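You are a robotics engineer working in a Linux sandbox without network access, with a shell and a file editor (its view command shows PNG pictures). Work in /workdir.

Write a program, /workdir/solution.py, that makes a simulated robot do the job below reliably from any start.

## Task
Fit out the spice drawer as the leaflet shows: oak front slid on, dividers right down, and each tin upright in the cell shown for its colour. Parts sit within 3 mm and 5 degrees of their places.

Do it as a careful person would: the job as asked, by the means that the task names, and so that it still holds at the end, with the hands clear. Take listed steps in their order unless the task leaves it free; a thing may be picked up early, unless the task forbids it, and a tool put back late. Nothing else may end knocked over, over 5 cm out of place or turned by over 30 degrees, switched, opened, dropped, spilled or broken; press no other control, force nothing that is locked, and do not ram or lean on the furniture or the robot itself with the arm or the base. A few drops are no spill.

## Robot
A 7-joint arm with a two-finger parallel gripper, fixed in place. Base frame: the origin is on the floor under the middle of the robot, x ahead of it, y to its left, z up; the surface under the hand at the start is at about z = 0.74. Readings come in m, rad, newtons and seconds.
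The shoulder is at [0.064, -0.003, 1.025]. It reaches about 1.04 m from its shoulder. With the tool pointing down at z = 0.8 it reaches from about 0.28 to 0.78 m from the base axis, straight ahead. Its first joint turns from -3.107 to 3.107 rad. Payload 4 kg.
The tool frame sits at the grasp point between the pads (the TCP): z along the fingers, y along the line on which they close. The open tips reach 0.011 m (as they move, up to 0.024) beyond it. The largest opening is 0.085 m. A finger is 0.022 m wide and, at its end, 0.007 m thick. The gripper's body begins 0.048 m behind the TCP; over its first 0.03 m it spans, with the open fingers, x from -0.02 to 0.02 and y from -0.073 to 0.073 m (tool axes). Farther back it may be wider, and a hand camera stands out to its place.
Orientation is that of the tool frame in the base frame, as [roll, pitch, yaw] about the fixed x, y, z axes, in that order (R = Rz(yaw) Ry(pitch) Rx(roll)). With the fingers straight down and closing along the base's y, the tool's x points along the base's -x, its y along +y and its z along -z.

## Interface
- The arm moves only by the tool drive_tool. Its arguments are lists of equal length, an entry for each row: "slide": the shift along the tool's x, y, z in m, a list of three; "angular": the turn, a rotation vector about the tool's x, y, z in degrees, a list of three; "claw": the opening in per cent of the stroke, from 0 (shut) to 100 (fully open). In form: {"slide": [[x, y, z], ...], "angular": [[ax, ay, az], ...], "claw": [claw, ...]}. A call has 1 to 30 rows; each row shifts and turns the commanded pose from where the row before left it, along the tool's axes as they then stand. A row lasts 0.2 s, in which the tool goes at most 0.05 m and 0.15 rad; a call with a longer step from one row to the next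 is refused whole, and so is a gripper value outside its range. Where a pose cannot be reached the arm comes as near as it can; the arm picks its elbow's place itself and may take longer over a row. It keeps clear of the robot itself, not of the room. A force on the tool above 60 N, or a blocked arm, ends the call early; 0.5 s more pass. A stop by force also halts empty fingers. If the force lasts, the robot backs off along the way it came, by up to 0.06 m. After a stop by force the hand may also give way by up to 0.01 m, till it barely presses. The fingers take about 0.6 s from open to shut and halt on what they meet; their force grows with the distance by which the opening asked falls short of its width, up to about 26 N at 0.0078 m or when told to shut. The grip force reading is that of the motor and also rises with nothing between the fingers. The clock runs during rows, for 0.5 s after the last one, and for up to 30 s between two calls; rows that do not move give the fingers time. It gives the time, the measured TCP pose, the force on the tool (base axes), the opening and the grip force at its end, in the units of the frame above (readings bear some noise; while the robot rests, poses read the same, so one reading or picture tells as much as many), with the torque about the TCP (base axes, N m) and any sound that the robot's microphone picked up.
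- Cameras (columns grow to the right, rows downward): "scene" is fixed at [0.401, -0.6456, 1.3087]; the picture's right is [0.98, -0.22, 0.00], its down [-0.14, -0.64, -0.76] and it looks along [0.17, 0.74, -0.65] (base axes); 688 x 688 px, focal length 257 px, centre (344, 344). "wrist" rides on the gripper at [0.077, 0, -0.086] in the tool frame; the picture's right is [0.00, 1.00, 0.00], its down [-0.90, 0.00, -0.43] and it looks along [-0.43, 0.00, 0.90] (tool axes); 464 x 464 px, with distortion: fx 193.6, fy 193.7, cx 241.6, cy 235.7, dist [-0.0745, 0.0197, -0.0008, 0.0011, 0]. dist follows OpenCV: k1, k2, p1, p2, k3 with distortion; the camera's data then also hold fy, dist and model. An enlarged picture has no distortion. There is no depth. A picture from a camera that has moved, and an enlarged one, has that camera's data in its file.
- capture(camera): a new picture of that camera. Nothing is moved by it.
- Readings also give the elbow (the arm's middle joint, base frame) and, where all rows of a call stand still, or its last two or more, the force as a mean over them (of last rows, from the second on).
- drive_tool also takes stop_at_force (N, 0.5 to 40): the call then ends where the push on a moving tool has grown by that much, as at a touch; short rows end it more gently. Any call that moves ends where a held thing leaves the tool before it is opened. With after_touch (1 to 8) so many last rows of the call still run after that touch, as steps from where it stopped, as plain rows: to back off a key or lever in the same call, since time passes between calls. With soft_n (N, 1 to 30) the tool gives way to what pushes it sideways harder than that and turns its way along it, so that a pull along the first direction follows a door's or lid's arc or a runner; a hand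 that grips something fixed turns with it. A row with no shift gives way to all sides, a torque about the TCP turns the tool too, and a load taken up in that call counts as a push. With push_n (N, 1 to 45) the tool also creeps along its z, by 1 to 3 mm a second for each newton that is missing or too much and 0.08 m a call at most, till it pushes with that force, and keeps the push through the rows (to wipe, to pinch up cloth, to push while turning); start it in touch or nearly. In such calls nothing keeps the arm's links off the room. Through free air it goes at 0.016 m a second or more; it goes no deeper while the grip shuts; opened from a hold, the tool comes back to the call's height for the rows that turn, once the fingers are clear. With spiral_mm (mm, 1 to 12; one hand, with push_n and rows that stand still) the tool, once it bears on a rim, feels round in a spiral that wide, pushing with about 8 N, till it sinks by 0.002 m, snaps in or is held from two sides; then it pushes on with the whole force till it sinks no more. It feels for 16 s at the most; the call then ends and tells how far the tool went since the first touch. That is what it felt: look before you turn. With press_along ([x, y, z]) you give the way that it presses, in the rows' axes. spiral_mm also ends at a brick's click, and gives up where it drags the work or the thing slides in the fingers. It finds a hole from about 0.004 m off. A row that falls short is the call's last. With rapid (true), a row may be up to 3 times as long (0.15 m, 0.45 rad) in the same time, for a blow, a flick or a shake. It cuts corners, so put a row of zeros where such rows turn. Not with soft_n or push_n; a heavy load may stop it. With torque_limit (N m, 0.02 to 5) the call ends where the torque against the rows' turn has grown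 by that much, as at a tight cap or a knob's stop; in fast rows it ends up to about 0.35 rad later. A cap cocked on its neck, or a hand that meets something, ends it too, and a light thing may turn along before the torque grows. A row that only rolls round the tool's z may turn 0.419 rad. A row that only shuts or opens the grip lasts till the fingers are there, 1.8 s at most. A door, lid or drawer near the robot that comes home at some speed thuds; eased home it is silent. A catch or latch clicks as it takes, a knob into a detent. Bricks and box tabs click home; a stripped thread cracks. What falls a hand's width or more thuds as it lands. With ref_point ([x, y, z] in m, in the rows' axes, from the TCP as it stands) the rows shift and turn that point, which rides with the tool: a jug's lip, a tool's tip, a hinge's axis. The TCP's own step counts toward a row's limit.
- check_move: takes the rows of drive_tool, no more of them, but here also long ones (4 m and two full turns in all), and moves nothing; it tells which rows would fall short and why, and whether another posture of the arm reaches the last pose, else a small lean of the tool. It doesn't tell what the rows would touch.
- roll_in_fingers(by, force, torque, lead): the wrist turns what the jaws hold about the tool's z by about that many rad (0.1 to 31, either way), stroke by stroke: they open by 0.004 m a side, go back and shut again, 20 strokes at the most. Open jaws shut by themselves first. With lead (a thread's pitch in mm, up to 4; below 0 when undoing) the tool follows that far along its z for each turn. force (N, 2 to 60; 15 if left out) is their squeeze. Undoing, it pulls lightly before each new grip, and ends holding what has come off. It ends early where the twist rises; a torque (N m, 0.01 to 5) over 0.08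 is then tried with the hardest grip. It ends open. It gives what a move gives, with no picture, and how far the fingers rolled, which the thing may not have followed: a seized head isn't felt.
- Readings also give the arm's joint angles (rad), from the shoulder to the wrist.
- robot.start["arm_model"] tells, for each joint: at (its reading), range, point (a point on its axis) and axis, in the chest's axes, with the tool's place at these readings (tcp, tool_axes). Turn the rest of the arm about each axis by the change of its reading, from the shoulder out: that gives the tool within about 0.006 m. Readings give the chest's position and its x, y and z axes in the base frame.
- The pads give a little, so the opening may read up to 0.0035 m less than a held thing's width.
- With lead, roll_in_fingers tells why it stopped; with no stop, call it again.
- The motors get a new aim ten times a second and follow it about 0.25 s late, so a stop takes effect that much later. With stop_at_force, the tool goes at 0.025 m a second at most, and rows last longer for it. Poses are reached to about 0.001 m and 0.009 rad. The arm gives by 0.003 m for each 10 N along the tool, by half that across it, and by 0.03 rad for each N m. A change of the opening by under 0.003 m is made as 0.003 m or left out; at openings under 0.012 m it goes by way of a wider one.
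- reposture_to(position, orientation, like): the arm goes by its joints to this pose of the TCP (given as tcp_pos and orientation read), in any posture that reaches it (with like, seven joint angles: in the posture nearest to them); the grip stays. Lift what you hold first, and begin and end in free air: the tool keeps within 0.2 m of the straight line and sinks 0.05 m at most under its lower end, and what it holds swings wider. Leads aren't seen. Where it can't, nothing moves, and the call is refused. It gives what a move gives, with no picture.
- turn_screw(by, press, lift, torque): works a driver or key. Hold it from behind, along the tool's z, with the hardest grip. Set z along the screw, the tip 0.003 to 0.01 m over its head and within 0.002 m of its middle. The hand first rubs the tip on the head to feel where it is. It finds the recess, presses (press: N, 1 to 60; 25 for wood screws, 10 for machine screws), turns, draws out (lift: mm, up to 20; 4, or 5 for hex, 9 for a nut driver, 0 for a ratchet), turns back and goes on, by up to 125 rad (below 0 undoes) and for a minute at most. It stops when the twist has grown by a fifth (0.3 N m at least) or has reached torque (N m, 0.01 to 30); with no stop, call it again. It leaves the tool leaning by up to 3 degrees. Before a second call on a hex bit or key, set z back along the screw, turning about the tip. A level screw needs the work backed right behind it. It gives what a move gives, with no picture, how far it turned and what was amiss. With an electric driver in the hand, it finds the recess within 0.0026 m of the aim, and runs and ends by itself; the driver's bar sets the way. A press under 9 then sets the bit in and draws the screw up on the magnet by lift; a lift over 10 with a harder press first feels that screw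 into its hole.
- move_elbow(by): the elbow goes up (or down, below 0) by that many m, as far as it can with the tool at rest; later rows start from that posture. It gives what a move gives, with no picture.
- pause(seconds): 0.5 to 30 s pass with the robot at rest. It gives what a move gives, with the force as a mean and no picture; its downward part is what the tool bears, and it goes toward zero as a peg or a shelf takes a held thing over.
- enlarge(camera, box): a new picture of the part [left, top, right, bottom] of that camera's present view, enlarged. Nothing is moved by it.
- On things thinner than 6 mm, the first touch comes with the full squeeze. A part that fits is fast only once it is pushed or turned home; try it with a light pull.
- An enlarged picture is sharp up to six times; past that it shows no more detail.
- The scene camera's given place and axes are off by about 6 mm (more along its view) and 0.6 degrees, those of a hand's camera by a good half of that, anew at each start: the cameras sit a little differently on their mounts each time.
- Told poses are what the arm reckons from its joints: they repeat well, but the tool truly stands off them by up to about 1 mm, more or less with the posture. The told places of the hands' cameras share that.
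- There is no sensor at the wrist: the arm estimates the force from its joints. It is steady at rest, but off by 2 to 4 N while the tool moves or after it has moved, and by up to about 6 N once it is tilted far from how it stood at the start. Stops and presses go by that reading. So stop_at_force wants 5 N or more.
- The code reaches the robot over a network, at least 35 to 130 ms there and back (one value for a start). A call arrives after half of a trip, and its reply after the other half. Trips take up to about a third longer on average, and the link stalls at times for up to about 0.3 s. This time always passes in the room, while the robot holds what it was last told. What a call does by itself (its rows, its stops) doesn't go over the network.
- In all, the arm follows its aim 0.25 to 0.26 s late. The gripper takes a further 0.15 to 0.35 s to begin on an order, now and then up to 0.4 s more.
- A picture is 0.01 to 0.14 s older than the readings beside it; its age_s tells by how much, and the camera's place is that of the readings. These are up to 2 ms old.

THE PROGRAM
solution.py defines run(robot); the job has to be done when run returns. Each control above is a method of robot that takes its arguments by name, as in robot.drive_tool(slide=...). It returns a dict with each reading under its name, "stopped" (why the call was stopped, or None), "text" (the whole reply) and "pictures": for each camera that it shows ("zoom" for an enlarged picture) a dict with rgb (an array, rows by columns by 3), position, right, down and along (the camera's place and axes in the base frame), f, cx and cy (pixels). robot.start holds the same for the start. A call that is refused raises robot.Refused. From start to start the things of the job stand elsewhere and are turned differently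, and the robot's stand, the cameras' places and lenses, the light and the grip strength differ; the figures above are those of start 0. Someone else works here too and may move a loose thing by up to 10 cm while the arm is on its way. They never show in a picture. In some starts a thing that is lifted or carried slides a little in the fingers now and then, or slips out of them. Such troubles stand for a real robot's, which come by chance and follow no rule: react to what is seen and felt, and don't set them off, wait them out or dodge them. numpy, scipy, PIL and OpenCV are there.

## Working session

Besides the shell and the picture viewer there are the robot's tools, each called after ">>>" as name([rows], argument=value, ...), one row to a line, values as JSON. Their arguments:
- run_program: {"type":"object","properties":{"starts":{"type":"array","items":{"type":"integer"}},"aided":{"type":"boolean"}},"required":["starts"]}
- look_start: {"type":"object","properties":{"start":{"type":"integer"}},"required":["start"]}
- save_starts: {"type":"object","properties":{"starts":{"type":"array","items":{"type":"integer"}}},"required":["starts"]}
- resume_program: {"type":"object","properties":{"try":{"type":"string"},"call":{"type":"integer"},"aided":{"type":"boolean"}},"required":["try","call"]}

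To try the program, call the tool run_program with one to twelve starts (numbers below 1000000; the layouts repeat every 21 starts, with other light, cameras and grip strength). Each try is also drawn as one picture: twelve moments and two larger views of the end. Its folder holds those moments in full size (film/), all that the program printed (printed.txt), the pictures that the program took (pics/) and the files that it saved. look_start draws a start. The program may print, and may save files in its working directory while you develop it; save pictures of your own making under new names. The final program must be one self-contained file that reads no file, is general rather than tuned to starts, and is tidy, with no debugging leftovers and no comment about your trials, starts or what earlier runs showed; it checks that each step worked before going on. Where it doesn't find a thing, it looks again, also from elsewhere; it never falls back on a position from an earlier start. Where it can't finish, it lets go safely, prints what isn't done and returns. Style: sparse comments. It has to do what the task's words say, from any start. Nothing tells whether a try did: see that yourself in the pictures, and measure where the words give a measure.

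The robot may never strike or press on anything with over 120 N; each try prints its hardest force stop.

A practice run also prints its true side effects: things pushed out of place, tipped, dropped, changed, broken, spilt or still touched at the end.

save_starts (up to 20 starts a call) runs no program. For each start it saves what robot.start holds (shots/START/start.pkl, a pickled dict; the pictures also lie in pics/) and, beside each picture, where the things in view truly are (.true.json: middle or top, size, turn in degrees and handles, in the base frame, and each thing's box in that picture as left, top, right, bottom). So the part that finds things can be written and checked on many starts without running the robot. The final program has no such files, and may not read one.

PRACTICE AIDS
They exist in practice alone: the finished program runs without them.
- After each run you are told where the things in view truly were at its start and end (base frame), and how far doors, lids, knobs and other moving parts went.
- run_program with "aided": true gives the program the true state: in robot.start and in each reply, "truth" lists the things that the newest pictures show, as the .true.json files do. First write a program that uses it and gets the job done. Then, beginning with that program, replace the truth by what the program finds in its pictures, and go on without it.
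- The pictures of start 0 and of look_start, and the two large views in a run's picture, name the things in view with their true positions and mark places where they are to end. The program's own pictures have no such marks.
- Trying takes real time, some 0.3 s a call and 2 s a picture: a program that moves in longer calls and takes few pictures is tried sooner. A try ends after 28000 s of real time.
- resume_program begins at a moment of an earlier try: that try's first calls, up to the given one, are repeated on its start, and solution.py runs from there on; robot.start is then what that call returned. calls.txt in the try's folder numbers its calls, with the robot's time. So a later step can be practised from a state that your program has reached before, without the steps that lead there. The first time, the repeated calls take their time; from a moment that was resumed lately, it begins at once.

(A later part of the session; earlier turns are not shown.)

```bash
cd /workdir && cat src/c_cam.py src/d_fit.py src/dev.py
```

```text
def camera_pose(picture):
    axes = np.array([picture['right'], picture['down'], picture['along']]).T
    return frame(picture['position'], Rotation.from_matrix(axes).as_matrix())


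class Shot:
    """An enlarged wrist picture, with the hand and what it holds masked out."""

    def __init__(self, picture, eye, width):
        self.eye, self.told = eye, camera_pose(picture)
        self.rgb = np.asarray(picture['rgb'], np.float32)
        self.size = np.array(self.rgb.shape[1::-1])
        self.f, self.centre = picture['f'], np.array([picture['cx'], picture['cy']]) - 0.5
        self.smooth = cv2.GaussianBlur(self.rgb, (0, 0), 0.7)
        self.tone = np.log(self.smooth + 60) * 160
        self.tool = self.told @ inv(eye.mount)
        self.free = np.ones(self.rgb.shape[:2], np.uint8)
        for part in hand_parts(width)[:-2]:
            self.hide(apply(self.tool, part))

    @property
    def pose(self):
        return self.told @ self.eye.offset

    def pixels(self, points):
        q = apply(inv(self.pose), points)
        return q[..., :2] / np.maximum(q[..., 2:], 0.004) * self.f + self.centre

    def hide(self, points):
        hull = cv2.convexHull(np.clip(self.pixels(points), -2e4, 2e4).astype(np.int32))
        cv2.fillConvexPoly(self.free, hull, 0)
        cv2.polylines(self.free, [hull], True, 0, int(self.f / 35) + 2)

    def shows(self, uv):
        inside = ((uv > 3) & (uv < self.size - 4)).all(-1)
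        u, v = np.moveaxis(np.clip(uv, 0, self.size - 1).astype(int), -1, 0)
        return inside & (self.free[v, u] > 0)

    def sample(self, image, uv):
        uv = uv.astype(np.float32)
        return cv2.remap(image, uv[..., 0], uv[..., 1], cv2.INTER_LINEAR, borderMode=cv2.BORDER_REPLICATE)


class Eye:
    """The wrist camera; offset is where it truly sits relative to its told place."""

    def __init__(self, robot, arm):
        self.robot, self.arm = robot, arm
        self.lens = robot.start['pictures']['wrist']
        self.mount = inv(arm.pose) @ camera_pose(self.lens)
        self.offset = np.eye(4)

    def look(self, points=None):
        """A picture enlarged to the part of the view that holds these points."""
        lens, size = self.lens, self.lens['rgb'].shape[0]
        low, high = np.zeros(2), np.full(2, size)
        if points is not None:
            q = apply(inv(self.arm.pose @ self.mount), points)
            xy = q[:, :2] / np.maximum(q[:, 2:], 0.02)
            r2 = np.minimum((xy ** 2).sum(1, keepdims=True), 2.5)
            uv = xy * (1 + lens['dist'][0] * r2 + lens['dist'][1] * r2 ** 2) * lens['f'] + [lens['cx'], lens['cy']]
            low, high = np.clip(uv.min(0) - 8, 0, size), np.clip(uv.max(0) + 8, 0, size)
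        side = int(max((high - low).max(), size / 5))
        left, top = np.clip((low + high - side) / 2, 0, size - side).astype(int).tolist()
        reply = self.robot.enlarge(camera='wrist', box=[left, top, left + side, top + side])
        record(reply, self)  # DEV
        return Shot(reply['pictures']['zoom'], self, self.arm.width)


class Shape:
    """Points along a part's edges, each with its direction and the normals of the faces that show it."""

    def __init__(self, size, lines, spacing):
        rows = []
        for a, b, *faces in lines:
            a, b = np.array(a, float), np.array(b, float)
            count = max(2, int(np.linalg.norm(b - a) / spacing))
            for s in (np.arange(count) + 0.75) / (count + 0.5):
                rows.append([a + s * (b - a), unit(b - a), faces[0], faces[-1]])
        rows = np.array(rows)
        self.size, self.points, self.along, self.faces = size, rows[:, 0], rows[:, 1], rows[:, 2:]

    def corners(self, margin=0.0):
        return box_corners(self.size * [-0.5, -0.5, -1] - margin, self.size * [0.5, 0.5, 0] + margin)

    def hull(self):
        return self.corners()

    def outline(self):
        top = (np.abs(self.points[:, 2]) < 1e-6) & (np.abs(self.along[:, 2]) < 1e-6)
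        return self.points[top], self.along[top]

    def seen(self, viewer):
        return (np.einsum('ij,ikj->ik', unit(viewer - self.points), self.faces) > 0.08).any(1)

    def edges(self, viewer):
        seen = self.seen(viewer)
        return self.points[seen], self.along[seen]


class OpenBox(Shape):
    def seen(self, viewer):
        rays = viewer - self.points
        at_rim = self.points[:, :2] - rays[:, :2] * self.points[:, 2:] / rays[:, 2:]
        room = self.size[:2] / 2 - WALL + 1e-4
        inside = (np.abs(self.points[:, :2]) < room).all(1)
        return super().seen(viewer) & (~inside | (np.abs(at_rim) < room).all(1))


class Cylinder(Shape):
    """A tin with rounded rims, of which so much shows below its top."""

    def __init__(self, showing, rounding=0.0006):
        angles = np.arange(40) * 2 * np.pi / 40
        self.out = np.stack([np.cos(angles), np.sin(angles), 0 * angles], 1)
        self.size, self.showing = TIN, showing
        self.points, self.along = self.out * TIN[0] / 2, np.cross(Z, self.out)
        self.rims = [self.out * (TIN[0] / 2 - rounding) - depth * Z for depth in (rounding, TIN[2] - rounding)]

    def hull(self):
        return np.vstack([self.points, self.points - TIN[2] * Z])

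    def edges(self, viewer):
        radius, distance = TIN[0] / 2, np.linalg.norm(viewer[:2])
        facing = self.out @ viewer > radius
        top = facing | (viewer[2] > 0)
        foot = (facing | (viewer[2] < -TIN[2])) & (self.showing >= TIN[2])
        points, along = [self.rims[0][top], self.rims[1][foot]], [self.along[top], self.along[foot]]
        if distance > 1.5 * radius:
            depths = np.arange(0.004, self.showing - 0.003, 0.005)
            for angle in np.arctan2(viewer[1], viewer[0]) + np.array([1, -1]) * np.arccos(radius / distance):
                points.append(radius * np.array([np.cos(angle), np.sin(angle), 0]) - np.outer(depths, Z))
                along.append(np.tile(Z, (len(depths), 1)))
        return np.vstack(points), np.vstack(along)


def mirrored(lines, axes):
    for axis in axes:
        lines = lines + [[np.array(v, float) * (1 - 2 * axis) for v in line] for line in lines]
    return lines


def drawer_shape():
    """Its x points to the end with the dovetail rails."""
    (a, b), h, g, deep = DRAWER[:2] / 2, DRAWER[2], 0.0034, 0.004
    c, d = a - WALL, b - WALL
    lines = [[(0, b, 0), (a, b, 0), Z], [(a, 0, 0), (a, b, 0), Z], [(c, g, 0), (c, d, 0), Z],
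             [(c, g, 0), (c + deep, g, 0), Z], [(c, g, -0.001), (c, g, -0.045), -X],
             [(a, b, 0), (a, b, -h), X, Y], [(0, d, 0), (GROOVES[2] - g, d, 0), Z]]
    for x in GROOVES[2:]:
        lines += [[(x + g, d, 0), (min(x + PITCH - g, c), d, 0), Z], [(x - g, d + deep, 0), (x + g, d + deep, 0), Z]]
        for side in (x - g, x + g):
            lines += [[(side, d, 0), (side, d + deep, 0), Z], [(side, d, -0.001), (side, d, -0.045), -Y]]
    return OpenBox(DRAWER, mirrored(lines, (X, Y)), 0.004)


def rails_shape():
    x, lines = DRAWER[0] / 2 + 0.007, []
    for y in (0.0322, 0.0478):
        lines.append([(x, y, -0.007), (x, y, -DRAWER[2]), X])
    lines += [[(x, 0.033, -DRAWER[2]), (x, 0.047, -DRAWER[2]), X], [(x - 0.001, 0.034, -0.004), (x - 0.001, 0.046, -0.004), Z]]
    return Shape(DRAWER, mirrored(lines, (Y,)), 0.003)


def rack_shape():
    a, b = RACK[:2] / 2
    return Shape(RACK, mirrored([[(0, b, 0), (a, b, 0), Z], [(a, 0, 0), (a, b, 0), Z]], (X, Y)), 0.004)


def front_marks():
    """The dovetail grooves are in the front's +y face, the finger pull in the other."""
    b, h, (pull, _, deep) = FRONT[1] / 2, FRONT[2], PULL
    lines = [[(0.034, b, -0.036), (0.046, b, -0.036), Y]] + [[(x, b, -0.036), (x, b, -h), Y] for x in (0.034, 0.046)]
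    return mirrored(lines + [[(pull / 2, -b, 0), (pull / 2, -b, -deep), -Y], [(0, -b, -deep), (pull / 2, -b, -deep), -Y]], (X,))


def front_shape():
    (a, b), h, pull, back = FRONT[:2] / 2, FRONT[2], PULL[0] / 2, PULL[1] - FRONT[1] / 2
    lines = [[(0, b, 0), (a, b, 0), Z, Y], [(a, b, 0), (a, -b, 0), Z, X], [(pull, -b, 0), (a, -b, 0), Z, -Y],
             [(pull, -b, 0), (pull, back, 0), Z], [(0, back, 0), (pull, back, 0), Z, -Y],
             [(a, b, 0), (a, b, -h), X, Y], [(a, -b, 0), (a, -b, -h), X, -Y],
             [(0, b, -h), (a, b, -h), Y, -Z], [(0, -b, -h), (a, -b, -h), -Y, -Z], [(a, b, -h), (a, -b, -h), X, -Z]]
    return Shape(FRONT, mirrored(lines, (X,)) + front_marks(), 0.003)


def divider_marks(slots):
    """The long divider's slots are open at the top, a short one's single slot at the bottom."""
    b, h, g = LONG[1] / 2, LONG[2], 0.0034
    lines = [[(x + s * g, b, -0.004 if x else 0.004 - h), (x + s * g, b, -h / 2), Y] for x in slots for s in (-1, 1) if x + s * g > 0]
    return mirrored(lines, (X, Y))


def divider_shape(size, slots, showing):
    """A divider of which so much shows below its top."""
    (a, b), h, mouth = size[:2] / 2, size[2], 0.005
    ends = [0] + [x + s * mouth for x in slots for s in (-1, 1) if x] + [a]
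    lines = [[(x0, b, 0), (x1, b, 0), Z, Y] for x0, x1 in zip(ends[::2], ends[1::2])]
    lines += [[(x, 0, 0), (x, b, 0), Z] for x in ends[1:]]
    if showing:
        lines += [[(a, b, 0), (a, b, -showing), X, Y]]
    if showing >= h:
        lines += [[(0, b, -h), (a, b, -h), Y, -Z], [(a, 0, -h), (a, b, -h), X, -Z]]
    return Shape(size, mirrored(lines, (X, Y)) + divider_marks([x for x in slots if showing >= (h / 2 if x else h)]), 0.003)


def edge_field(image):
    """Per pixel, a bounded edge strength with twice the direction of the edge's normal as its phase."""
    gx, gy = cv2.Sobel(image, -1, 1, 0, scale=1 / 8), cv2.Sobel(image, -1, 0, 1, scale=1 / 8)
    tensor = np.dstack([(gx * gx - gy * gy).sum(2), 2 * (gx * gy).sum(2)])
    power = np.linalg.norm(tensor, axis=2, keepdims=True)
    return tensor / (power + 1e-6) * power / (power + 6 * np.sqrt(power) + 12)


def plane_field(shots, area, height, cell):
    """The shots' mean edge field on a level plane, with the plane's points."""
    xs, ys = np.arange(area[0], area[1], cell), np.arange(area[2], area[3], cell)
    grid = np.dstack([*np.meshgrid(xs, ys), np.full((len(ys), len(xs)), height)])
    total, weights = 0, 0
    for shot in shots:
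        uv = shot.pixels(grid)
        rays = shot.pose[:3, 3] - grid
        shows = cv2.erode(shot.shows(uv).astype(np.uint8), np.ones((3, 3), np.uint8))
        weight = (shows * unit(rays)[..., 2] ** 3).astype(np.float32)[..., None]
        blur = cell * shot.f / rays[0, 0, 2] / 2.5
        tone = cv2.GaussianBlur(shot.tone, (0, 0), blur) if blur > 0.6 else shot.tone
        total, weights = total + edge_field(shot.sample(tone, uv)) * weight, weights + weight
    return cv2.GaussianBlur(total / (weights + 0.25), (0, 0), 0.6), grid


def balance(along):
    """Weights for edge points that keep the long edges from outvoting the short ones."""
    group = np.abs(along).argmax(1)
    weights = np.bincount(group)[group] ** -0.6
    return weights / weights.sum()


def search(shots, shape, area, height, yaws, count, cell=0.002, apart=0.02):
    """The level poses at which the shape's top outline matches best."""
    points, along = shape.outline()
    half = int(np.linalg.norm(points[:, :2], axis=1).max() / cell) + 2
    pad = half * cell
    field, grid = plane_field(shots, np.add(area, [-pad, pad, -pad, pad]), height, cell)
    spectrum = fft2(field[..., 0] + 1j * field[..., 1], [next_fast_len(n) for n in grid.shape[:2]])
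    grid = grid[half:-half, half:-half]
    best, best_yaw = np.full(grid.shape[:2], -1, np.float32), np.zeros(grid.shape[:2])
    for yaw in yaws:
        cols, rows = (apply(frame(turn=yaw * Z), points)[:, :2] / cell + half).T
        phase = -np.exp(2j * (np.arctan2(along[:, 1], along[:, 0]) + yaw)) * balance(along)
        kernel = np.zeros(spectrum.shape, np.complex64)
        for dr, dc in itertools.product((0, 1), repeat=2):
            share = np.abs(1 - dr - rows % 1) * np.abs(1 - dc - cols % 1)
            np.add.at(kernel, (rows.astype(int) + dr, cols.astype(int) + dc), phase * share)
        score = ifft2(spectrum * fft2(kernel).conj()).real[:len(best), :best.shape[1]]
        best_yaw[score > best] = yaw
        best = np.maximum(best, score).astype(np.float32)
    poses = []
    for _ in range(count):
        row, col = np.unravel_index(best.argmax(), best.shape)
        if best[row, col] <= 0:
            break
        poses.append(frame(grid[row, col], best_yaw[row, col] * Z))
        cv2.circle(best, (int(col), int(row)), int(apart / cell), -1, -1)
    return poses


def sift(shots, shape, turns, shifts, count, blur=0.0025):
    """Tries each of the poses in turns at each of the shifts; gives the best shift of the best few."""
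    scores = np.zeros((len(turns), len(shifts)))
    for shot in shots:
        middle = turns[0][:3, 3] + shifts.mean(0)
        if not shot.shows(shot.pixels(middle + box_corners((-0.04, -0.04, 0), (0.04, 0.04, 0)))).any():
            continue
        field = edge_field(shot.tone) * shot.free[..., None]
        field = cv2.GaussianBlur(field, (0, 0), blur * shot.f / np.linalg.norm(middle - shot.pose[:3, 3]))
        moves = (shifts @ shot.pose[:3, :3]).astype(np.float32).T[:, :, None]
        for score, pose in zip(scores, turns):
            seen = inv(shot.pose) @ pose
            points, along = shape.edges(inv(seen)[:3, 3])
            chosen = np.searchsorted(np.cumsum(balance(along)), np.arange(0.5, 48) / 48)
            q, along = apply(seen, points[chosen]), along[chosen] @ seen[:3, :3].T
            way = along[:, :2] - q[:, :2] / q[:, 2:] * along[:, 2:]
            phase = -(way @ [1, 1j]) ** 2 / ((way ** 2).sum(1) + 0.1) / len(q)
            x, y, z = moves + q.T.astype(np.float32)[:, None]
            zoom = np.float32(shot.f) / np.maximum(z, 0.004)
            values = cv2.remap(field, x * zoom + np.float32(shot.centre[0]), y * zoom + np.float32(shot.centre[1]), cv2.INTER_LINEAR)
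            score += values.reshape(len(shifts), -1) @ np.c_[phase.real, phase.imag].ravel().astype(np.float32)
    return [frame(shifts[scores[k].argmax()]) @ turns[k] for k in np.argsort(-scores.max(1))[:count]]


def project_edges(shot, shape, pose):
    """The edge points that the shot shows: place and direction on the part; pixel, normal and pixels per metre."""
    points, along = shape.edges(apply(inv(pose), shot.pose[:3, 3]))
    uv = shot.pixels(apply(pose, points))
    step = shot.pixels(apply(pose, points + 1e-4 * along)) - uv
    scale = shot.f / np.maximum(apply(inv(shot.pose) @ pose, points)[:, 2], 0.004)
    keep = shot.shows(uv) & (np.linalg.norm(step, axis=1) > 0.2e-4 * scale)
    return points[keep], along[keep], uv[keep], unit(step[keep])[:, ::-1] * [1, -1], scale[keep]


def without(shot, things):
    """A copy of the shot with the edges of these things masked out."""
    masked = copy.copy(shot)
    masked.free = shot.free.copy()
    for thing in things:
        _, _, uv, _, scale = project_edges(shot, thing.shape, thing.pose)
        for centre, radius in zip(np.round(uv).astype(int).tolist(), np.ceil(0.002 * scale).astype(int).tolist()):
            cv2.circle(masked.free, centre, radius, 0, -1)
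    return masked


def nearest_edges(shot, uv, normals, reach):
    """For each point, how far along its normal the picture's edge lies, and how much to trust that."""
    steps = np.arange(-np.ceil(reach) - 1.5, np.ceil(reach) + 1.6, 0.5)
    line = uv[:, None] + steps[:, None] * normals[:, None]
    sideways = normals[:, None, ::-1] * [1, -1]
    strips = np.array([shot.sample(shot.smooth, line + k * sideways) for k in (-2, 0, 2)])
    profile = strips.mean(0)
    slope = np.linalg.norm(profile[:, 2:] - profile[:, :-2], axis=2)
    across = np.linalg.norm(strips[2] - strips[0], axis=2)[:, 2:-2] / 4
    left, middle, right = slope[:, :-2], slope[:, 1:-1], slope[:, 2:]
    strength = np.clip(middle - 2 * across - 1.5, 0, None) * (middle >= left) * (middle >= right)
    trust = strength / (strength + 4)
    k = (np.sqrt(strength) * np.exp(-(steps[2:-2] / reach) ** 2)).argmax(1)
    left, middle, right, trust = (a[np.arange(len(uv)), k] for a in (left, middle, right, trust))
    return steps[2:-2][k] + np.clip(0.25 * (left - right) / np.minimum(left - 2 * middle + right, -1e-6), -0.5, 0.5), trust


def fit(shots, shape, pose, slack, reaches=(0.004, 0.002, 0.001, 0.001), calibrate=None):
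    """Pulls the pose onto the pictures' edges; slack is its leeway along and about its own axes.

    Given the pose as each shot alone shows it (calibrate), the camera's offset is solved for too.
    """
    eye, start = shots[0].eye, pose
    alone, calibrate = calibrate, calibrate is not None
    prior = np.r_[slack, np.array([0.003] * 3 + [0.006] * 3) if calibrate else np.zeros(6)].clip(1e-7) ** -2
    for reach in reaches:
        found = []
        for shot, guess in zip(shots, alone or [pose] * len(shots)):
            points, _, uv, normals, scale = project_edges(shot, shape, guess)
            if len(points) >= 6:
                pixels = np.clip(reach * np.median(scale), 1.5, 30)
                shift, trust = nearest_edges(shot, uv, normals, pixels)
                found.append((shot, points, uv + shift[:, None] * normals, normals, trust, max(pixels / 3, 0.5)))
        widths, alone = (30, 10, 4, 2, 1) if alone else (1, 1, 1), None
        for width in widths:
            hessian = np.diag(prior)
            moved = inv(start) @ pose
            gradient = prior * np.r_[moved[:3, 3], rotvec(moved), eye.offset[:3, 3], rotvec(eye.offset)] * np.repeat([1, calibrate], 6)
            for shot, points, targets, normals, trust, spread in found:
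                seen = inv(shot.pose) @ pose
                q = apply(seen, points)
                miss = ((shot.pixels(apply(pose, points)) - targets) * normals).sum(1)
                pull = np.c_[normals, -(normals * q[:, :2]).sum(1) / q[:, 2]] * shot.f / q[:, 2:]
                own = pull @ seen[:3, :3]
                jacobian = np.c_[own, np.cross(points, own), -pull, -np.cross(q, pull)]
                weight = trust / (1 + (miss / spread / width) ** 2) ** 2 / (3 * spread) ** 2
                hessian += jacobian.T @ (jacobian * weight[:, None])
                gradient += jacobian.T @ (weight * miss)
            change = -np.linalg.solve(hessian, gradient)
            pose = pose @ frame(change[:3], change[3:6])
            if calibrate:
                eye.offset = eye.offset @ frame(change[6:9], change[9:])
    return pose


def support(shots, shape, pose):
    """How well the pictures bear out the shape's edges, 0 to 1; each direction of edge has its say."""
    total, count = np.zeros(3), np.zeros(3)
    for shot in shots:
        points, along, uv, normals, scale = project_edges(shot, shape, pose)
        if len(points) >= 6:
            near = max(0.8, 0.0005 * np.median(scale))
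            shift, trust = nearest_edges(shot, uv, normals, 2 * near)
            group = np.abs(along).argmax(1)
            total += np.bincount(group, trust * np.exp(-0.5 * (shift / near) ** 2), 3)
            count += np.bincount(group, minlength=3)
    say = np.sqrt(count)
    return float(np.exp(say @ np.log(total / (count + 3) + 0.03) / say.sum())) if count.any() else 0.0


def best_fit(shots, shape, poses, slack, **options):
    """The best supported of these poses once fitted, and its support."""
    fits = [fit(shots, shape, pose, slack, **options) for pose in poses]
    return max(((pose, support(shots, shape, pose)) for pose in fits), key=lambda f: f[1], default=(None, 0.0))




import pickle, sys  # DEV
np.set_printoptions(precision=4, suppress=True, linewidth=220)  # DEV
_REC = {'n': 0, 'tag': ''}  # DEV
def log(*a):  # DEV
    import os  # DEV
    with open('log.txt', 'a') as f: print(*[np.round(x, 4 if np.abs(x).max() < 1.3 and np.abs(x).max() > 0.5 and len(x) == 3 and x[2] > 0.7 else 3) if isinstance(x, np.ndarray) and x.size else x for x in a], file=f)  # DEV
def tag(t):  # DEV
    _REC['tag'] = t; log('==', t)  # DEV
def record(reply, eye):  # DEV
    pic = reply['pictures']['zoom']; _REC.setdefault('truths', []).append(reply.get('truth') or [])  # DEV
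    _REC['n'] += 1  # DEV
    d = {k: v for k, v in pic.items() if k != 'rgb'}  # DEV
    d.update(held=_REC.get('held'), truth=reply.get('truth'), t=reply.get('t'), n=_REC['n'], tag=_REC['tag'], width=eye.arm.width, mount=eye.mount, offset=eye.offset.copy(), tool=eye.arm.pose.copy())  # DEV
    with open('shots.pkl', 'ab') as f: pickle.dump(d, f)  # DEV
    log('   shot', _REC['n'], _REC['tag'])  # DEV
def near_truth(reply, pose):  # DEV
    T = [t for t in reply.get('truth') or [] if 'box' not in t['name'] and np.linalg.norm(np.array(t['centre']) - pose[:3, 3]) < 0.055]  # DEV
    if not T: return ''  # DEV
    t = min(T, key=lambda t: np.linalg.norm(np.array(t['centre']) - apply(pose, [0.01, 0, 0.02])))  # DEV
    return '<%s %s h%d t%s>' % (t['name'][:5], np.round(apply(inv(pose), t['centre']) * 1e3, 1), round((t['foot_top_z'][1] - t['foot_top_z'][0]) * 1e3), t['tilt'])  # DEV
```

```bash
cd /workdir && cat src/e_parts.py
```

```text
ON_TABLE = (0.01, 0.01, 0.0005, 0, 0, 0.1)
ANY_WAY = (0.01, 0.01, 0.01, 0.3, 0.3, 0.1)
DRAWER_SHAPE, RAILS_SHAPE, RACK_SHAPE = drawer_shape(), rails_shape(), rack_shape()

# Shapes as they show when stored, in full and when seated; the edges that tell which way round a board is;
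# the top's height in store; the turns to search; the support in far views that needs no closer look.
Kind = namedtuple('Kind', 'name stored whole seated marks height yaws sure')


def divider_kind(name, size, slots, turn, sure):
    shapes = [divider_shape(size, slots, showing) for showing in (0.028, size[2], 0)]
    marks = Shape(size, divider_marks(slots), 0.002)
    return Kind(name, *shapes, marks, TABLE + RACK_FLOOR + size[2], np.arange(0, 180, turn) * DEG, sure)


FRONT_KIND = Kind('oak front', *[front_shape()] * 3, Shape(FRONT, front_marks(), 0.002),
                  TABLE + FRONT[2], np.arange(0, 360, 3) * DEG, 0.4)
LONG_KIND = divider_kind('long divider', LONG, GROOVES[2:], 1, 0.47)
SHORT_KIND = divider_kind('short divider', SHORT, [0], 2, 0.58)
TIN_KIND = Kind('tin', Cylinder(TIN[2]), Cylinder(TIN[2]), Cylinder(0.03), None, TABLE + TIN[2], [0.0], 0.4)
KINDS = TIN_KIND, FRONT_KIND, LONG_KIND, SHORT_KIND

# The leaflet's two rows, each from the rear to the front; a tin's colour in shade, daylight and sun.
TINTS = {
    'cinnamon': ((72, 47, 32), (150, 99, 63), (200, 155, 115)),
    'paprika': ((98, 43, 34), (178, 77, 60), (240, 165, 148)),
    'turmeric': ((150, 118, 41), (216, 186, 68), (242, 230, 150)),
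    'thyme': ((52, 68, 40), (101, 130, 80), (176, 205, 150)),
    'cloves': ((38, 36, 31), (72, 65, 55), (130, 122, 108)),

    'ginger': ((122, 68, 34), (204, 128, 60), (248, 190, 130)),
    'poppy seed': ((46, 54, 72), (82, 101, 136), (147, 178, 222)),
    'mace': ((122, 74, 67), (200, 137, 137), (244, 190, 195)),
    'nutmeg': ((145, 130, 110), (210, 203, 188), (238, 233, 224)),
    'juniper': ((82, 57, 78), (142, 102, 148), (226, 178, 220)),
}

# A part's place in the drawer, the height above it at which it enters, and the turns that fit as well.
Step = namedtuple('Step', 'name kind place entry turns tint')


def leaflet_steps():
    floor = FLOOR - DRAWER[2]
    front = frame(((DRAWER[0] + FRONT[1]) / 2 + 0.0011, 0, FRONT[2] - DRAWER[2] + 0.001), np.pi / 2 * Z)
    steps = [Step('oak front', FRONT_KIND, front, 0.055, [0], None),
             Step('long divider', LONG_KIND, frame((0, 0, floor + LONG[2])), -floor, [0, 180], None)]
    for k, x in enumerate(GROOVES):
        place = frame((x, 0, floor + SHORT[2]), np.pi / 2 * Z)
        steps.append(Step(f'short divider {k + 1}', SHORT_KIND, place, -floor, [0, 180], None))
    for k, spice in enumerate(TINTS):
        place = frame(((k % 5 - 2) * PITCH, (0.5 - k // 5) * PITCH, floor + TIN[2]))
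        steps.append(Step(f'{spice} tin', TIN_KIND, place, TIN[2], [45, 135, -45, -135], k))
    return steps


def tint_votes(shot, pose):
    """For a tin's lid and wall, how badly each tint explains the pixels; the pixels' weight comes last."""
    knots = np.array([[np.multiply(tint[0], 0.6), *tint, (255, 255, 255)] for tint in TINTS.values()])
    share = np.linspace(0, 1, 8, endpoint=False)[:, None]
    ramps = (knots[:, :-1, None] * (1 - share) + knots[:, 1:, None] * share).reshape(len(TINTS), -1, 3)
    usual = np.repeat([0.1, 0.5, 0.3, 0.1], 8) / 8
    viewer, out, radius = apply(inv(pose), shot.pose[:3, 3]), TIN_KIND.whole.out, TIN[0] / 2
    facing = out[out @ viewer - radius > 0.2 * np.linalg.norm(viewer)]
    votes = np.zeros((2, len(TINTS) + 1))
    for row, rings in zip(votes, ([out[:len(out) * int(unit(viewer)[2] > 0.2)] * r for r in (0.014, 0.019)],
                                  [facing * radius - depth * Z for depth in (0.008, 0.014, 0.02, 0.026)])):
        uv = shot.pixels(apply(pose, np.vstack(rings)))
        uv = uv[shot.shows(uv)]
        if len(uv):
            colours = shot.sample(shot.rgb, uv[None])[0]
            apart = ((np.log(colours + 25)[:, None, None] - np.log(ramps + 25)) ** 2).sum(-1)
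            likely = (1 + apart / 0.0075) ** -3 @ usual
            weight = np.clip((255 - colours.min(1)) / 80, 0.02, 1)
            row[:] = *-weight @ np.log(likely / (likely.sum(1, keepdims=True) + 1e-3) + 0.02), weight.sum()
    return votes


def lettering(shots, pose):
    """How clearly a line of thin strokes crosses the end of a tin that the pose takes for its lid; None if that doesn't show."""
    span = np.linspace(-0.02, 0.02, 81)
    disc = np.dstack([*np.meshgrid(span, span), np.zeros((81, 81))])
    kernel, marks = cv2.getStructuringElement(cv2.MORPH_ELLIPSE, (7, 7)), []
    for shot in shots:
        uv = shot.pixels(apply(pose, disc))
        if unit(apply(inv(pose), shot.pose[:3, 3]))[2] > 0.35 and shot.shows(uv[15:-15, 15:-15]).all():
            lid = np.log(shot.sample(shot.smooth, uv) + 15).mean(2)
            strokes = cv2.morphologyEx(lid, cv2.MORPH_CLOSE, kernel) - cv2.morphologyEx(lid, cv2.MORPH_OPEN, kernel)
            bars = [cv2.warpAffine(strokes, cv2.getRotationMatrix2D((40, 40), angle, 1), (81, 81))[37:44, 12:69].mean(0)
                    for angle in range(0, 180, 6)]
            lows = np.percentile(bars, 25, axis=1)
            marks.append(lows.max() - np.median(lows))
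    return max(marks, default=None)


def resting(shape, position, turn):
    """A part turned that way, with its middle over the position and its lowest point at that height."""
    pose = frame(turn=turn[:3, :3]) @ frame(shape.size[2] / 2 * Z)
    return frame(position - apply(pose, shape.hull())[:, 2].min() * Z) @ pose


def attitudes(kind):
    """The ways in which a part may lie or lean, but for turning it over."""
    if kind is TIN_KIND:
        angles = [(yaw, lean, 0) for lean in np.arange(0, 91, 15) * DEG
                  for yaw in np.linspace(0, 2 * np.pi, int(24 * np.sin(lean)) + 1, endpoint=False)]
    else:
        step = 0.016 / kind.whole.size[0]
        angles = lattice(np.arange(0, np.pi, step), (0, step, -step), np.arange(-75, 91, 15) * DEG)
    return list(Rotation.from_euler('ZYX', angles).as_matrix())


class Part:
    def __init__(self, kind, pose, shape=None):
        self.kind, self.pose, self.shape = kind, pose, shape or kind.stored
        self.size, self.votes = self.shape.size, np.zeros((2, len(TINTS) + 1))

    def corners(self, margin=0.0):
        return apply(self.pose, self.shape.corners(margin))

    def hull(self):
        return apply(self.pose, self.shape.hull())

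    def middle(self):
        return apply(self.pose, -self.size[2] / 2 * Z)

    def tipped(self):
        return tilt(self.pose) > 3 * DEG

    def flipped(self, axis):
        return turned_about(self.pose, self.middle(), np.pi * self.pose[:3, :3] @ axis)

    def distance(self, points):
        q = np.abs(apply(inv(self.pose), points) + self.size[2] / 2 * Z)
        if self.kind is TIN_KIND:
            q = np.stack([np.hypot(q[..., 0], q[..., 1]), q[..., 2]], -1) - self.size[1:] / 2
        else:
            q = q - self.size / 2
        return np.linalg.norm(q.clip(0), axis=-1) + q.max(-1).clip(None, 0)

    def body(self):
        """Points all through the part."""
        axes = [np.linspace(-half, half, int(half / 0.005) + 2) for half in self.size / 2]
        points = apply(self.pose, lattice(*axes) - self.size[2] / 2 * Z)
        return points[self.distance(points) < 1e-4]

    def learn_tint(self, shots):
        self.votes += sum(tint_votes(shot, self.pose) for shot in shots)

    def tint_costs(self):
        return (self.votes[:, :-1] / (self.votes[:, -1:] + 10)).sum(0)


class Scene:
    """Looks about and keeps track of the drawer, the loose parts and the steps that are done.

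    part is the one in the hand and held its pose in the tool frame; lost are parts as they were last known.
    """

    def __init__(self, robot):
        self.robot, self.arm = robot, Arm(robot)
        self.eye = Eye(robot, self.arm)
        self.todo, self.done = leaflet_steps(), []
        self.drawer = self.rack = self.part = self.held = None
        self.loose, self.lost, self.examined = [], [], []

    def seat(self, step):
        return Part(step.kind, self.drawer.pose @ step.place, step.kind.seated)

    def things(self):
        things = self.loose + [self.drawer, self.rack] + [self.seat(step) for step in self.done]
        return [thing for thing in things if thing and thing is not self.part]

    def clearance(self, points, skip=None):
        """How far the points stay from the table, the leaflet at its back and the things; and from which thing.

        The heights of table and rack are well known, so they need less of a margin.
        """
        room = [(min(points[:, 2].min() - TABLE + 0.008, (0.85 + 0.5 * (points[:, 2] - TABLE) - points[:, 0]).min()), None)]
        room += [(thing.distance(points + 0.008 * Z * (thing is self.rack)).min(), thing) for thing in self.things()
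                 if thing is not skip and thing.distance(points[:1])[0] < 0.35]
        return min(room, key=lambda r: r[0])

    def high(self, tool):
        """The same tool pose, at the height for passing over everything."""
        top = max([TABLE + FLOOR + TIN[2]] + [part.hull()[:, 2].max() for part in self.loose if part is not self.part])
        lowest = apply(tool, hand_points(0.0))[:, 2].min()
        if self.part:
            lowest = min(lowest, apply(tool @ self.held, self.part.shape.hull())[:, 2].min())
        return raised(tool, max(top + 0.017 - lowest, 0))

    def way_to(self, tool):
        here = self.high(self.arm.aim)
        return [here] * int(here[2, 3] - self.arm.aim[2, 3] > 0.002) + [self.high(p) for p in self.arm.path(here, self.high(tool), 0.038)]

    def view_from(self, camera, yaw, lean=0.0):
        pose = tool_down((0, 0, 0), yaw, lean)
        return frame(camera - apply(pose, self.eye.mount[:3, 3])) @ pose

    def survey(self, shift=0.0):
        arm, shots = self.arm, []
        ys = np.array([-0.5, -0.2, 0.1, 0.4]) + shift
        ys = ys[::-1] if arm.pose[1, 3] > 0 else ys
        arm.go(self.high(arm.aim), width=0.085, wait=1)
        for x, y in [(0.47 - abs(shift), y) for y in ys] + [(0.66 - abs(shift), y * 0.9) for y in ys[::-1]]:
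            pose = self.view_from(np.array([x, y, TABLE + 0.44]), 0.0, 12 * DEG)
            if shots:
                arm.go(pose)
            else:
                arm.go(raised(arm.aim, max(TABLE + 0.3 - arm.aim[2, 3], 0)))
                arm.unwind(pose)
            tag('survey')  # DEV
            shots.append(self.eye.look(apply(arm.pose @ self.eye.mount, [[-0.75, -1.15, 1], [0.75, 0.3, 1]])))
        return shots

    def look_round(self, part, margin=0.03):
        """Close pictures of a part from three sides; of a tipped tin, two of them show its ends."""
        azimuth, shots = self.arm.azimuth(part.pose), []
        sides, top = np.array([-110, 0, 110]) * DEG, max(part.hull()[:, 2].max(), TABLE + 0.05)
        out = 0.17 if abs(part.pose[2, 0]) > 0.5 else 0.1
        if part.kind is TIN_KIND and part.tipped():
            end = wrap(np.arctan2(*part.pose[1::-1, 2]) - azimuth + np.pi / 2, np.pi) - np.pi / 2
            sides, out = np.clip(end + np.array([0, 90, 180]) * DEG, -160 * DEG, 160 * DEG), 0.17
        above = np.r_[part.middle()[:2], top + 0.18]
        for yaw in azimuth + sides:
            views = [self.view_from(above + r * np.array([np.cos(yaw), np.sin(yaw), 0]), yaw) for r in (out, 0.1, 0.05)]
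            view = next((v for v in views if np.hypot(*v[:2, 3]) > 0.3 and self.arm.spare_reach(v) > -0.03), views[1])
            self.arm.go(*self.way_to(view), width=0.085)
            tag('round ' + part.kind.name)  # DEV
            shots.append(self.eye.look(part.corners(margin)))
        return shots

    def hide_seated(self, shots):
        for shot, step in itertools.product(shots, self.done):
            if step.kind is TIN_KIND or step.kind is FRONT_KIND:
                shot.hide(self.seat(step).hull())
        return shots

    def find_drawer(self, shots):
        """Finds the drawer; the first time, its close views also calibrate the camera."""
        height, known = TABLE + DRAWER[2], self.drawer
        area = around(known.pose, 0.13) if known else AREA
        poses = search(shots, DRAWER_SHAPE, area, height, np.arange(0, 180, 2) * DEG, 4, cell=0.003)
        pose, score = best_fit(shots, DRAWER_SHAPE, poses + ([known.pose] if known else []), ON_TABLE)
        log('drawer far', pose[:3, 3], round(score, 2))  # DEV
        if known and gap(pose, known.pose) < 0.003 and abs(wrap(heading(pose) - heading(known.pose), np.pi)) < DEG:
            return
        if score < 0.15:
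            raise Trouble('the drawer is not to be seen')
        pose = pose @ frame(turn=np.pi * Z * (pose[0, 1] < 0))
        close, alone = [], []
        for x, y, z, yaw in ((-0.07, 0.03, 0.2, 90), (-0.15, 0, 0.17, 180), (0.07, 0.03, 0.2, 90), (0.19, 0, 0.17, 0)):
            self.arm.go(self.view_from(apply(pose, [x, y, z]), heading(pose) + yaw * DEG))
            tag('drawer')  # DEV
            in_view = box_corners((max(x - 0.17, -0.17), -0.075, 0), (min(x + 0.17, 0.17), 0.075, 0))
            close.append(self.eye.look(apply(pose, in_view)))
        for shot in close:
            yaws = heading(pose) + np.array([-1, 0, 1]) * DEG
            guesses = search([shot], DRAWER_SHAPE, around(pose, 0.025), height, yaws, 4, cell=0.0015, apart=0.005)
            alone.append(best_fit([shot], DRAWER_SHAPE, guesses + [pose], (0.01, 0.01, 0.005, 0.01, 0.01, 0.03))[0])
        alone += [fit([shot], DRAWER_SHAPE, pose, ON_TABLE) for shot in shots]
        pose = fit(close + shots, DRAWER_SHAPE, raised(pose, height - pose[2, 3]), (0.01, 0.01, 0, 0, 0, 0.05),
                   (0.001, 0.002, 0.001, 0.001), None if self.done else alone)
        log('drawer', pose[:3, 3], heading(pose) / DEG, [round(support([s], DRAWER_SHAPE, pose), 2) for s in close], 'cal', self.eye.offset[:3, 3] * 1e3, rotvec(self.eye.offset) / DEG)  # DEV
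        if support(close, DRAWER_SHAPE, pose) < (0.2 if self.done else 0.4):
            raise Trouble('the drawer is not to be made out')
        ends = [pose, pose @ frame(turn=np.pi * Z)]
        rank = (lambda end: end[:3, 0] @ known.pose[:3, 0]) if self.done else (lambda end: support(close, RAILS_SHAPE, end))
        self.drawer = Part(None, max(ends, key=rank), DRAWER_SHAPE)

    def missing(self, kind):
        return sum(step.kind is kind for step in self.todo) - sum(part.kind is kind for part in self.loose)

    def is_free(self, part):
        """Whether the part's middle lies clear of all that is known already."""
        middle = apply(part.pose, np.outer([-0.25, 0, 0.25], X) * part.size - 0.004 * Z)
        return all(thing.distance(middle).min() > 0.002 for thing in self.things())

    def find(self, shots, kind, area):
        """Adds the missing parts of a kind that stand as they are stored."""
        poses = search(shots, kind.stored, area, kind.height, kind.yaws, self.missing(kind) + 8)
        # A divider that has dropped may stand on the rack beside its slot.
        lifts = (0, RACK[2] - RACK_FLOOR) if self.rack and kind.whole.size[1] < 0.01 else (0,)
        fits = [best_fit(shots, kind.stored, [raised(pose, lift) for lift in lifts], ON_TABLE) for pose in poses]
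        parts, scores = [Part(kind, pose) for pose, _ in fits], [score for _, score in fits]
        log('find', kind.name, np.round(scores, 2))  # DEV
        spare = 3
        for k in np.argsort(np.arange(len(parts)) * 0.02 - scores):
            part, score, seen = parts[k], scores[k], shots
            if self.missing(kind) and spare and score > kind.sure / 2.5 and self.is_free(part):
                if score < kind.sure:
                    close = self.look_round(part)
                    part.pose, score = best_fit(close, kind.stored, [part.pose], ON_TABLE)
                    seen = shots + close
                    log('closer', kind.name, part.pose[:3, 3], round(scores[k], 2), round(score, 2))  # DEV
                if score < 0.7 * kind.sure:
                    spare -= 1
                    continue
                if kind is TIN_KIND:
                    part.learn_tint(seen)
                self.loose.append(part)

    def squared(self, shots, part):
        """The part's pose and support if it is taken to rest squarely on the table or on the rack."""
        shape, up = part.kind.whole, part.pose[2, :3]
        own = np.round(up / np.abs(up).max() / 1.99)
        turn = frame(turn=np.cross(part.pose[:3, :3] @ own, Z)) @ part.pose
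        turn = frame(turn=np.cross(turn[:3, :3] @ own, Z)) @ turn
        poses = [resting(shape, np.r_[part.middle()[:2], TABLE + level], turn) for level in (0, RACK[2])]
        poses = [pose for pose in poses if np.abs(apply(pose, shape.hull()) - part.hull()).max() < 0.01]
        return best_fit(shots, shape, poses, np.r_[0.01 * (own == 0), 0.1 * (own != 0)])

    def part_near(self, shots, former, reach):
        """The part of that kind that shows best near the former one, whichever way it lies or leans, and its support."""
        kind, shape, span = former.kind, former.kind.whole, np.arange(-reach, reach + 0.001, 0.005)
        things = [thing for thing in self.things() if thing is not former]
        shots, spot = [without(shot, things) for shot in shots], np.r_[former.middle()[:2], TABLE]
        shifts = lattice(span, span, (0.002, 0.016, 0.055, 0.093))
        shifts = shifts[np.min([thing.distance(spot + shifts) for thing in things], axis=0) < np.where(shifts[:, 2] < 0.02, 1, 0.04)]
        turns = [resting(shape, spot, turn) for turn in attitudes(kind) + [former.pose]]
        poses = [fit(shots, shape, pose, ANY_WAY, (0.008, 0.004, 0.002, 0.001)) for pose in sift(shots, shape, turns, shifts, 16)]
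        part = Part(kind, max(poses + [fit(shots, shape, former.pose, ANY_WAY)], key=lambda pose: support(shots, shape, pose)), shape)
        if kind is TIN_KIND:
            ends = [part.pose, part.flipped(Y)]
            marks = [lettering(shots, end) for end in ends]
            part.pose = ends[np.argmax([0.025 + 0.002 * end[2, 2] if mark is None else mark for end, mark in zip(ends, marks)])]
        else:
            part.pose = max((part.flipped(axis) for axis in (0 * X, X, Y, Z)), key=lambda pose: support(shots, kind.marks, pose))
        part.pose, score = best_fit(shots, shape, [part.pose], ANY_WAY, reaches=(0.002, 0.001))
        pose, square = self.squared(shots, part)
        log('near', kind.name, part.middle(), round(heading(part.pose) / DEG), round(tilt(part.pose) / DEG), 'support %.2f square %.2f' % (score, square), kind.marks and round(support(shots, kind.marks, part.pose), 2))  # DEV
        if square > 0.75 * score:
            part.pose, score = pose, max(square, score)
        if kind.marks:
            score = min(score, 2 * support(shots, kind.marks, part.pose))
        return part, score * all(thing.distance(part.middle()) > shape.size[1] / 4 for thing in things if thing.kind)

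    def examine(self, part):
        """Looks closely at a part that is not as it was stored, to see how it lies; False if it isn't there."""
        shots = self.look_round(part, 0.04)
        found, score = self.part_near(shots, part, 0.04)
        if score > 0.3:
            part.pose, part.shape = found.pose, found.shape
            if part.kind is TIN_KIND:
                part.learn_tint(shots)
        return score > 0.3

    def find_fallen(self, shots):
        """Adds missing parts that have fallen, searching where parts were lost, and for tins all over the table."""
        spots = lattice(np.arange(0.4, 0.9, 0.15), np.arange(-0.525, 0.55, 0.15), [TIN_KIND.height])
        places = [part for part in self.lost if self.is_free(part)] + [Part(TIN_KIND, frame(spot)) for spot in spots]
        for former in places:
            while self.missing(former.kind):
                part, score = self.part_near(shots, former, 0.08 if former.kind is TIN_KIND else 0.1)
                if score < 0.3 and former.kind is not TIN_KIND:
                    part, score = self.part_near(self.look_round(former, 0.08), former, 0.1)
                if score < 0.3 or not self.examine(part):
                    break
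                self.loose.append(part)

    def find_rack(self):
        """The long divider is stored in the rack's last row, the short ones in the other two."""
        long, shorts = ([part.pose for part in self.loose if part.kind is kind] for kind in (LONG_KIND, SHORT_KIND))
        if long and shorts and not self.rack:
            side = np.sign(apply(inv(long[0]), shorts[0][:3, 3])[1])
            self.rack = Part(None, long[0] @ frame((0, side * 0.038, TABLE + RACK[2] - long[0][2, 3])), RACK_SHAPE)

    def take_stock(self):
        """Finds the drawer and all that is still to go in, looking again from elsewhere for what is missing."""
        self.lost += [part for part in self.loose if part not in self.lost]
        self.loose, shots = [], []
        for shift in (0.0, -0.12):
            shots += self.survey(shift)
            self.find_drawer(shots)
            for kind in filter(self.missing, KINDS):
                near = self.rack or next((part for part in self.loose if part.kind is LONG_KIND), None)
                self.find(shots, kind, around(near.pose, 0.25) if near and kind is SHORT_KIND else AREA)
            self.find_rack()
            self.find_fallen(shots)
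            if not any(map(self.missing, KINDS)):
                break
        self.lost = [part for part in self.lost if self.missing(part.kind) and self.is_free(part)]
        for p in self.loose: log('  part', p.kind.name, p.pose[:3, 3], round(heading(p.pose) / DEG, 1), round(tilt(p.pose) / DEG), list(TINTS)[p.tint_costs().argmin()] if p.kind is TIN_KIND else '')  # DEV

    def notice(self, shot, pose):
        """Checks that no tin stands near the pose that wasn't there before."""
        shape = TIN_KIND.stored
        for guess in search([shot], shape, around(pose, 0.12), TIN_KIND.height, [0.0], 4):
            tin = Part(TIN_KIND, fit([shot], shape, guess, ON_TABLE))
            if (support([shot], shape, tin.pose) > 0.33 and self.is_free(tin)
                    and all(gap(tin.pose, other) > 0.01 for other in self.examined)):
                self.examined.append(tin.pose)
                log('noticed', tin.pose[:3, 3], support([shot], shape, tin.pose))  # DEV
                raise Trouble('a tin has been moved')

    def choose_tin(self, step, parts):
        """The tin that the step needs, by the best match of all their colours."""
        tints, looked = [other.tint for other in self.todo if other.kind is TIN_KIND], []
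        column = tints.index(step.tint)
        while True:
            # Spare rows stand for tins that were not found.
            costs = np.array([part.tint_costs()[tints] for part in parts] + [[5.0] * len(tints)] * self.missing(TIN_KIND))
            rows, columns = linear_sum_assignment(costs)
            best, total = rows[columns == column][0], costs[rows, columns].sum()
            costs[best, column] = 1e3
            rows, columns = linear_sum_assignment(costs)
            doubtful = [k for k in (best, rows[columns == column][0]) if k < len(parts) and k not in looked]
            log('choose', step.name, 'margin', round(costs[rows, columns].sum() - total, 1))  # DEV
            if costs[rows, columns].sum() - total > 3.5 or not doubtful:
                return parts[best] if best < len(parts) else None
            looked.append(doubtful[0])
            parts[doubtful[0]].learn_tint(self.look_round(parts[doubtful[0]], 0.0))
```

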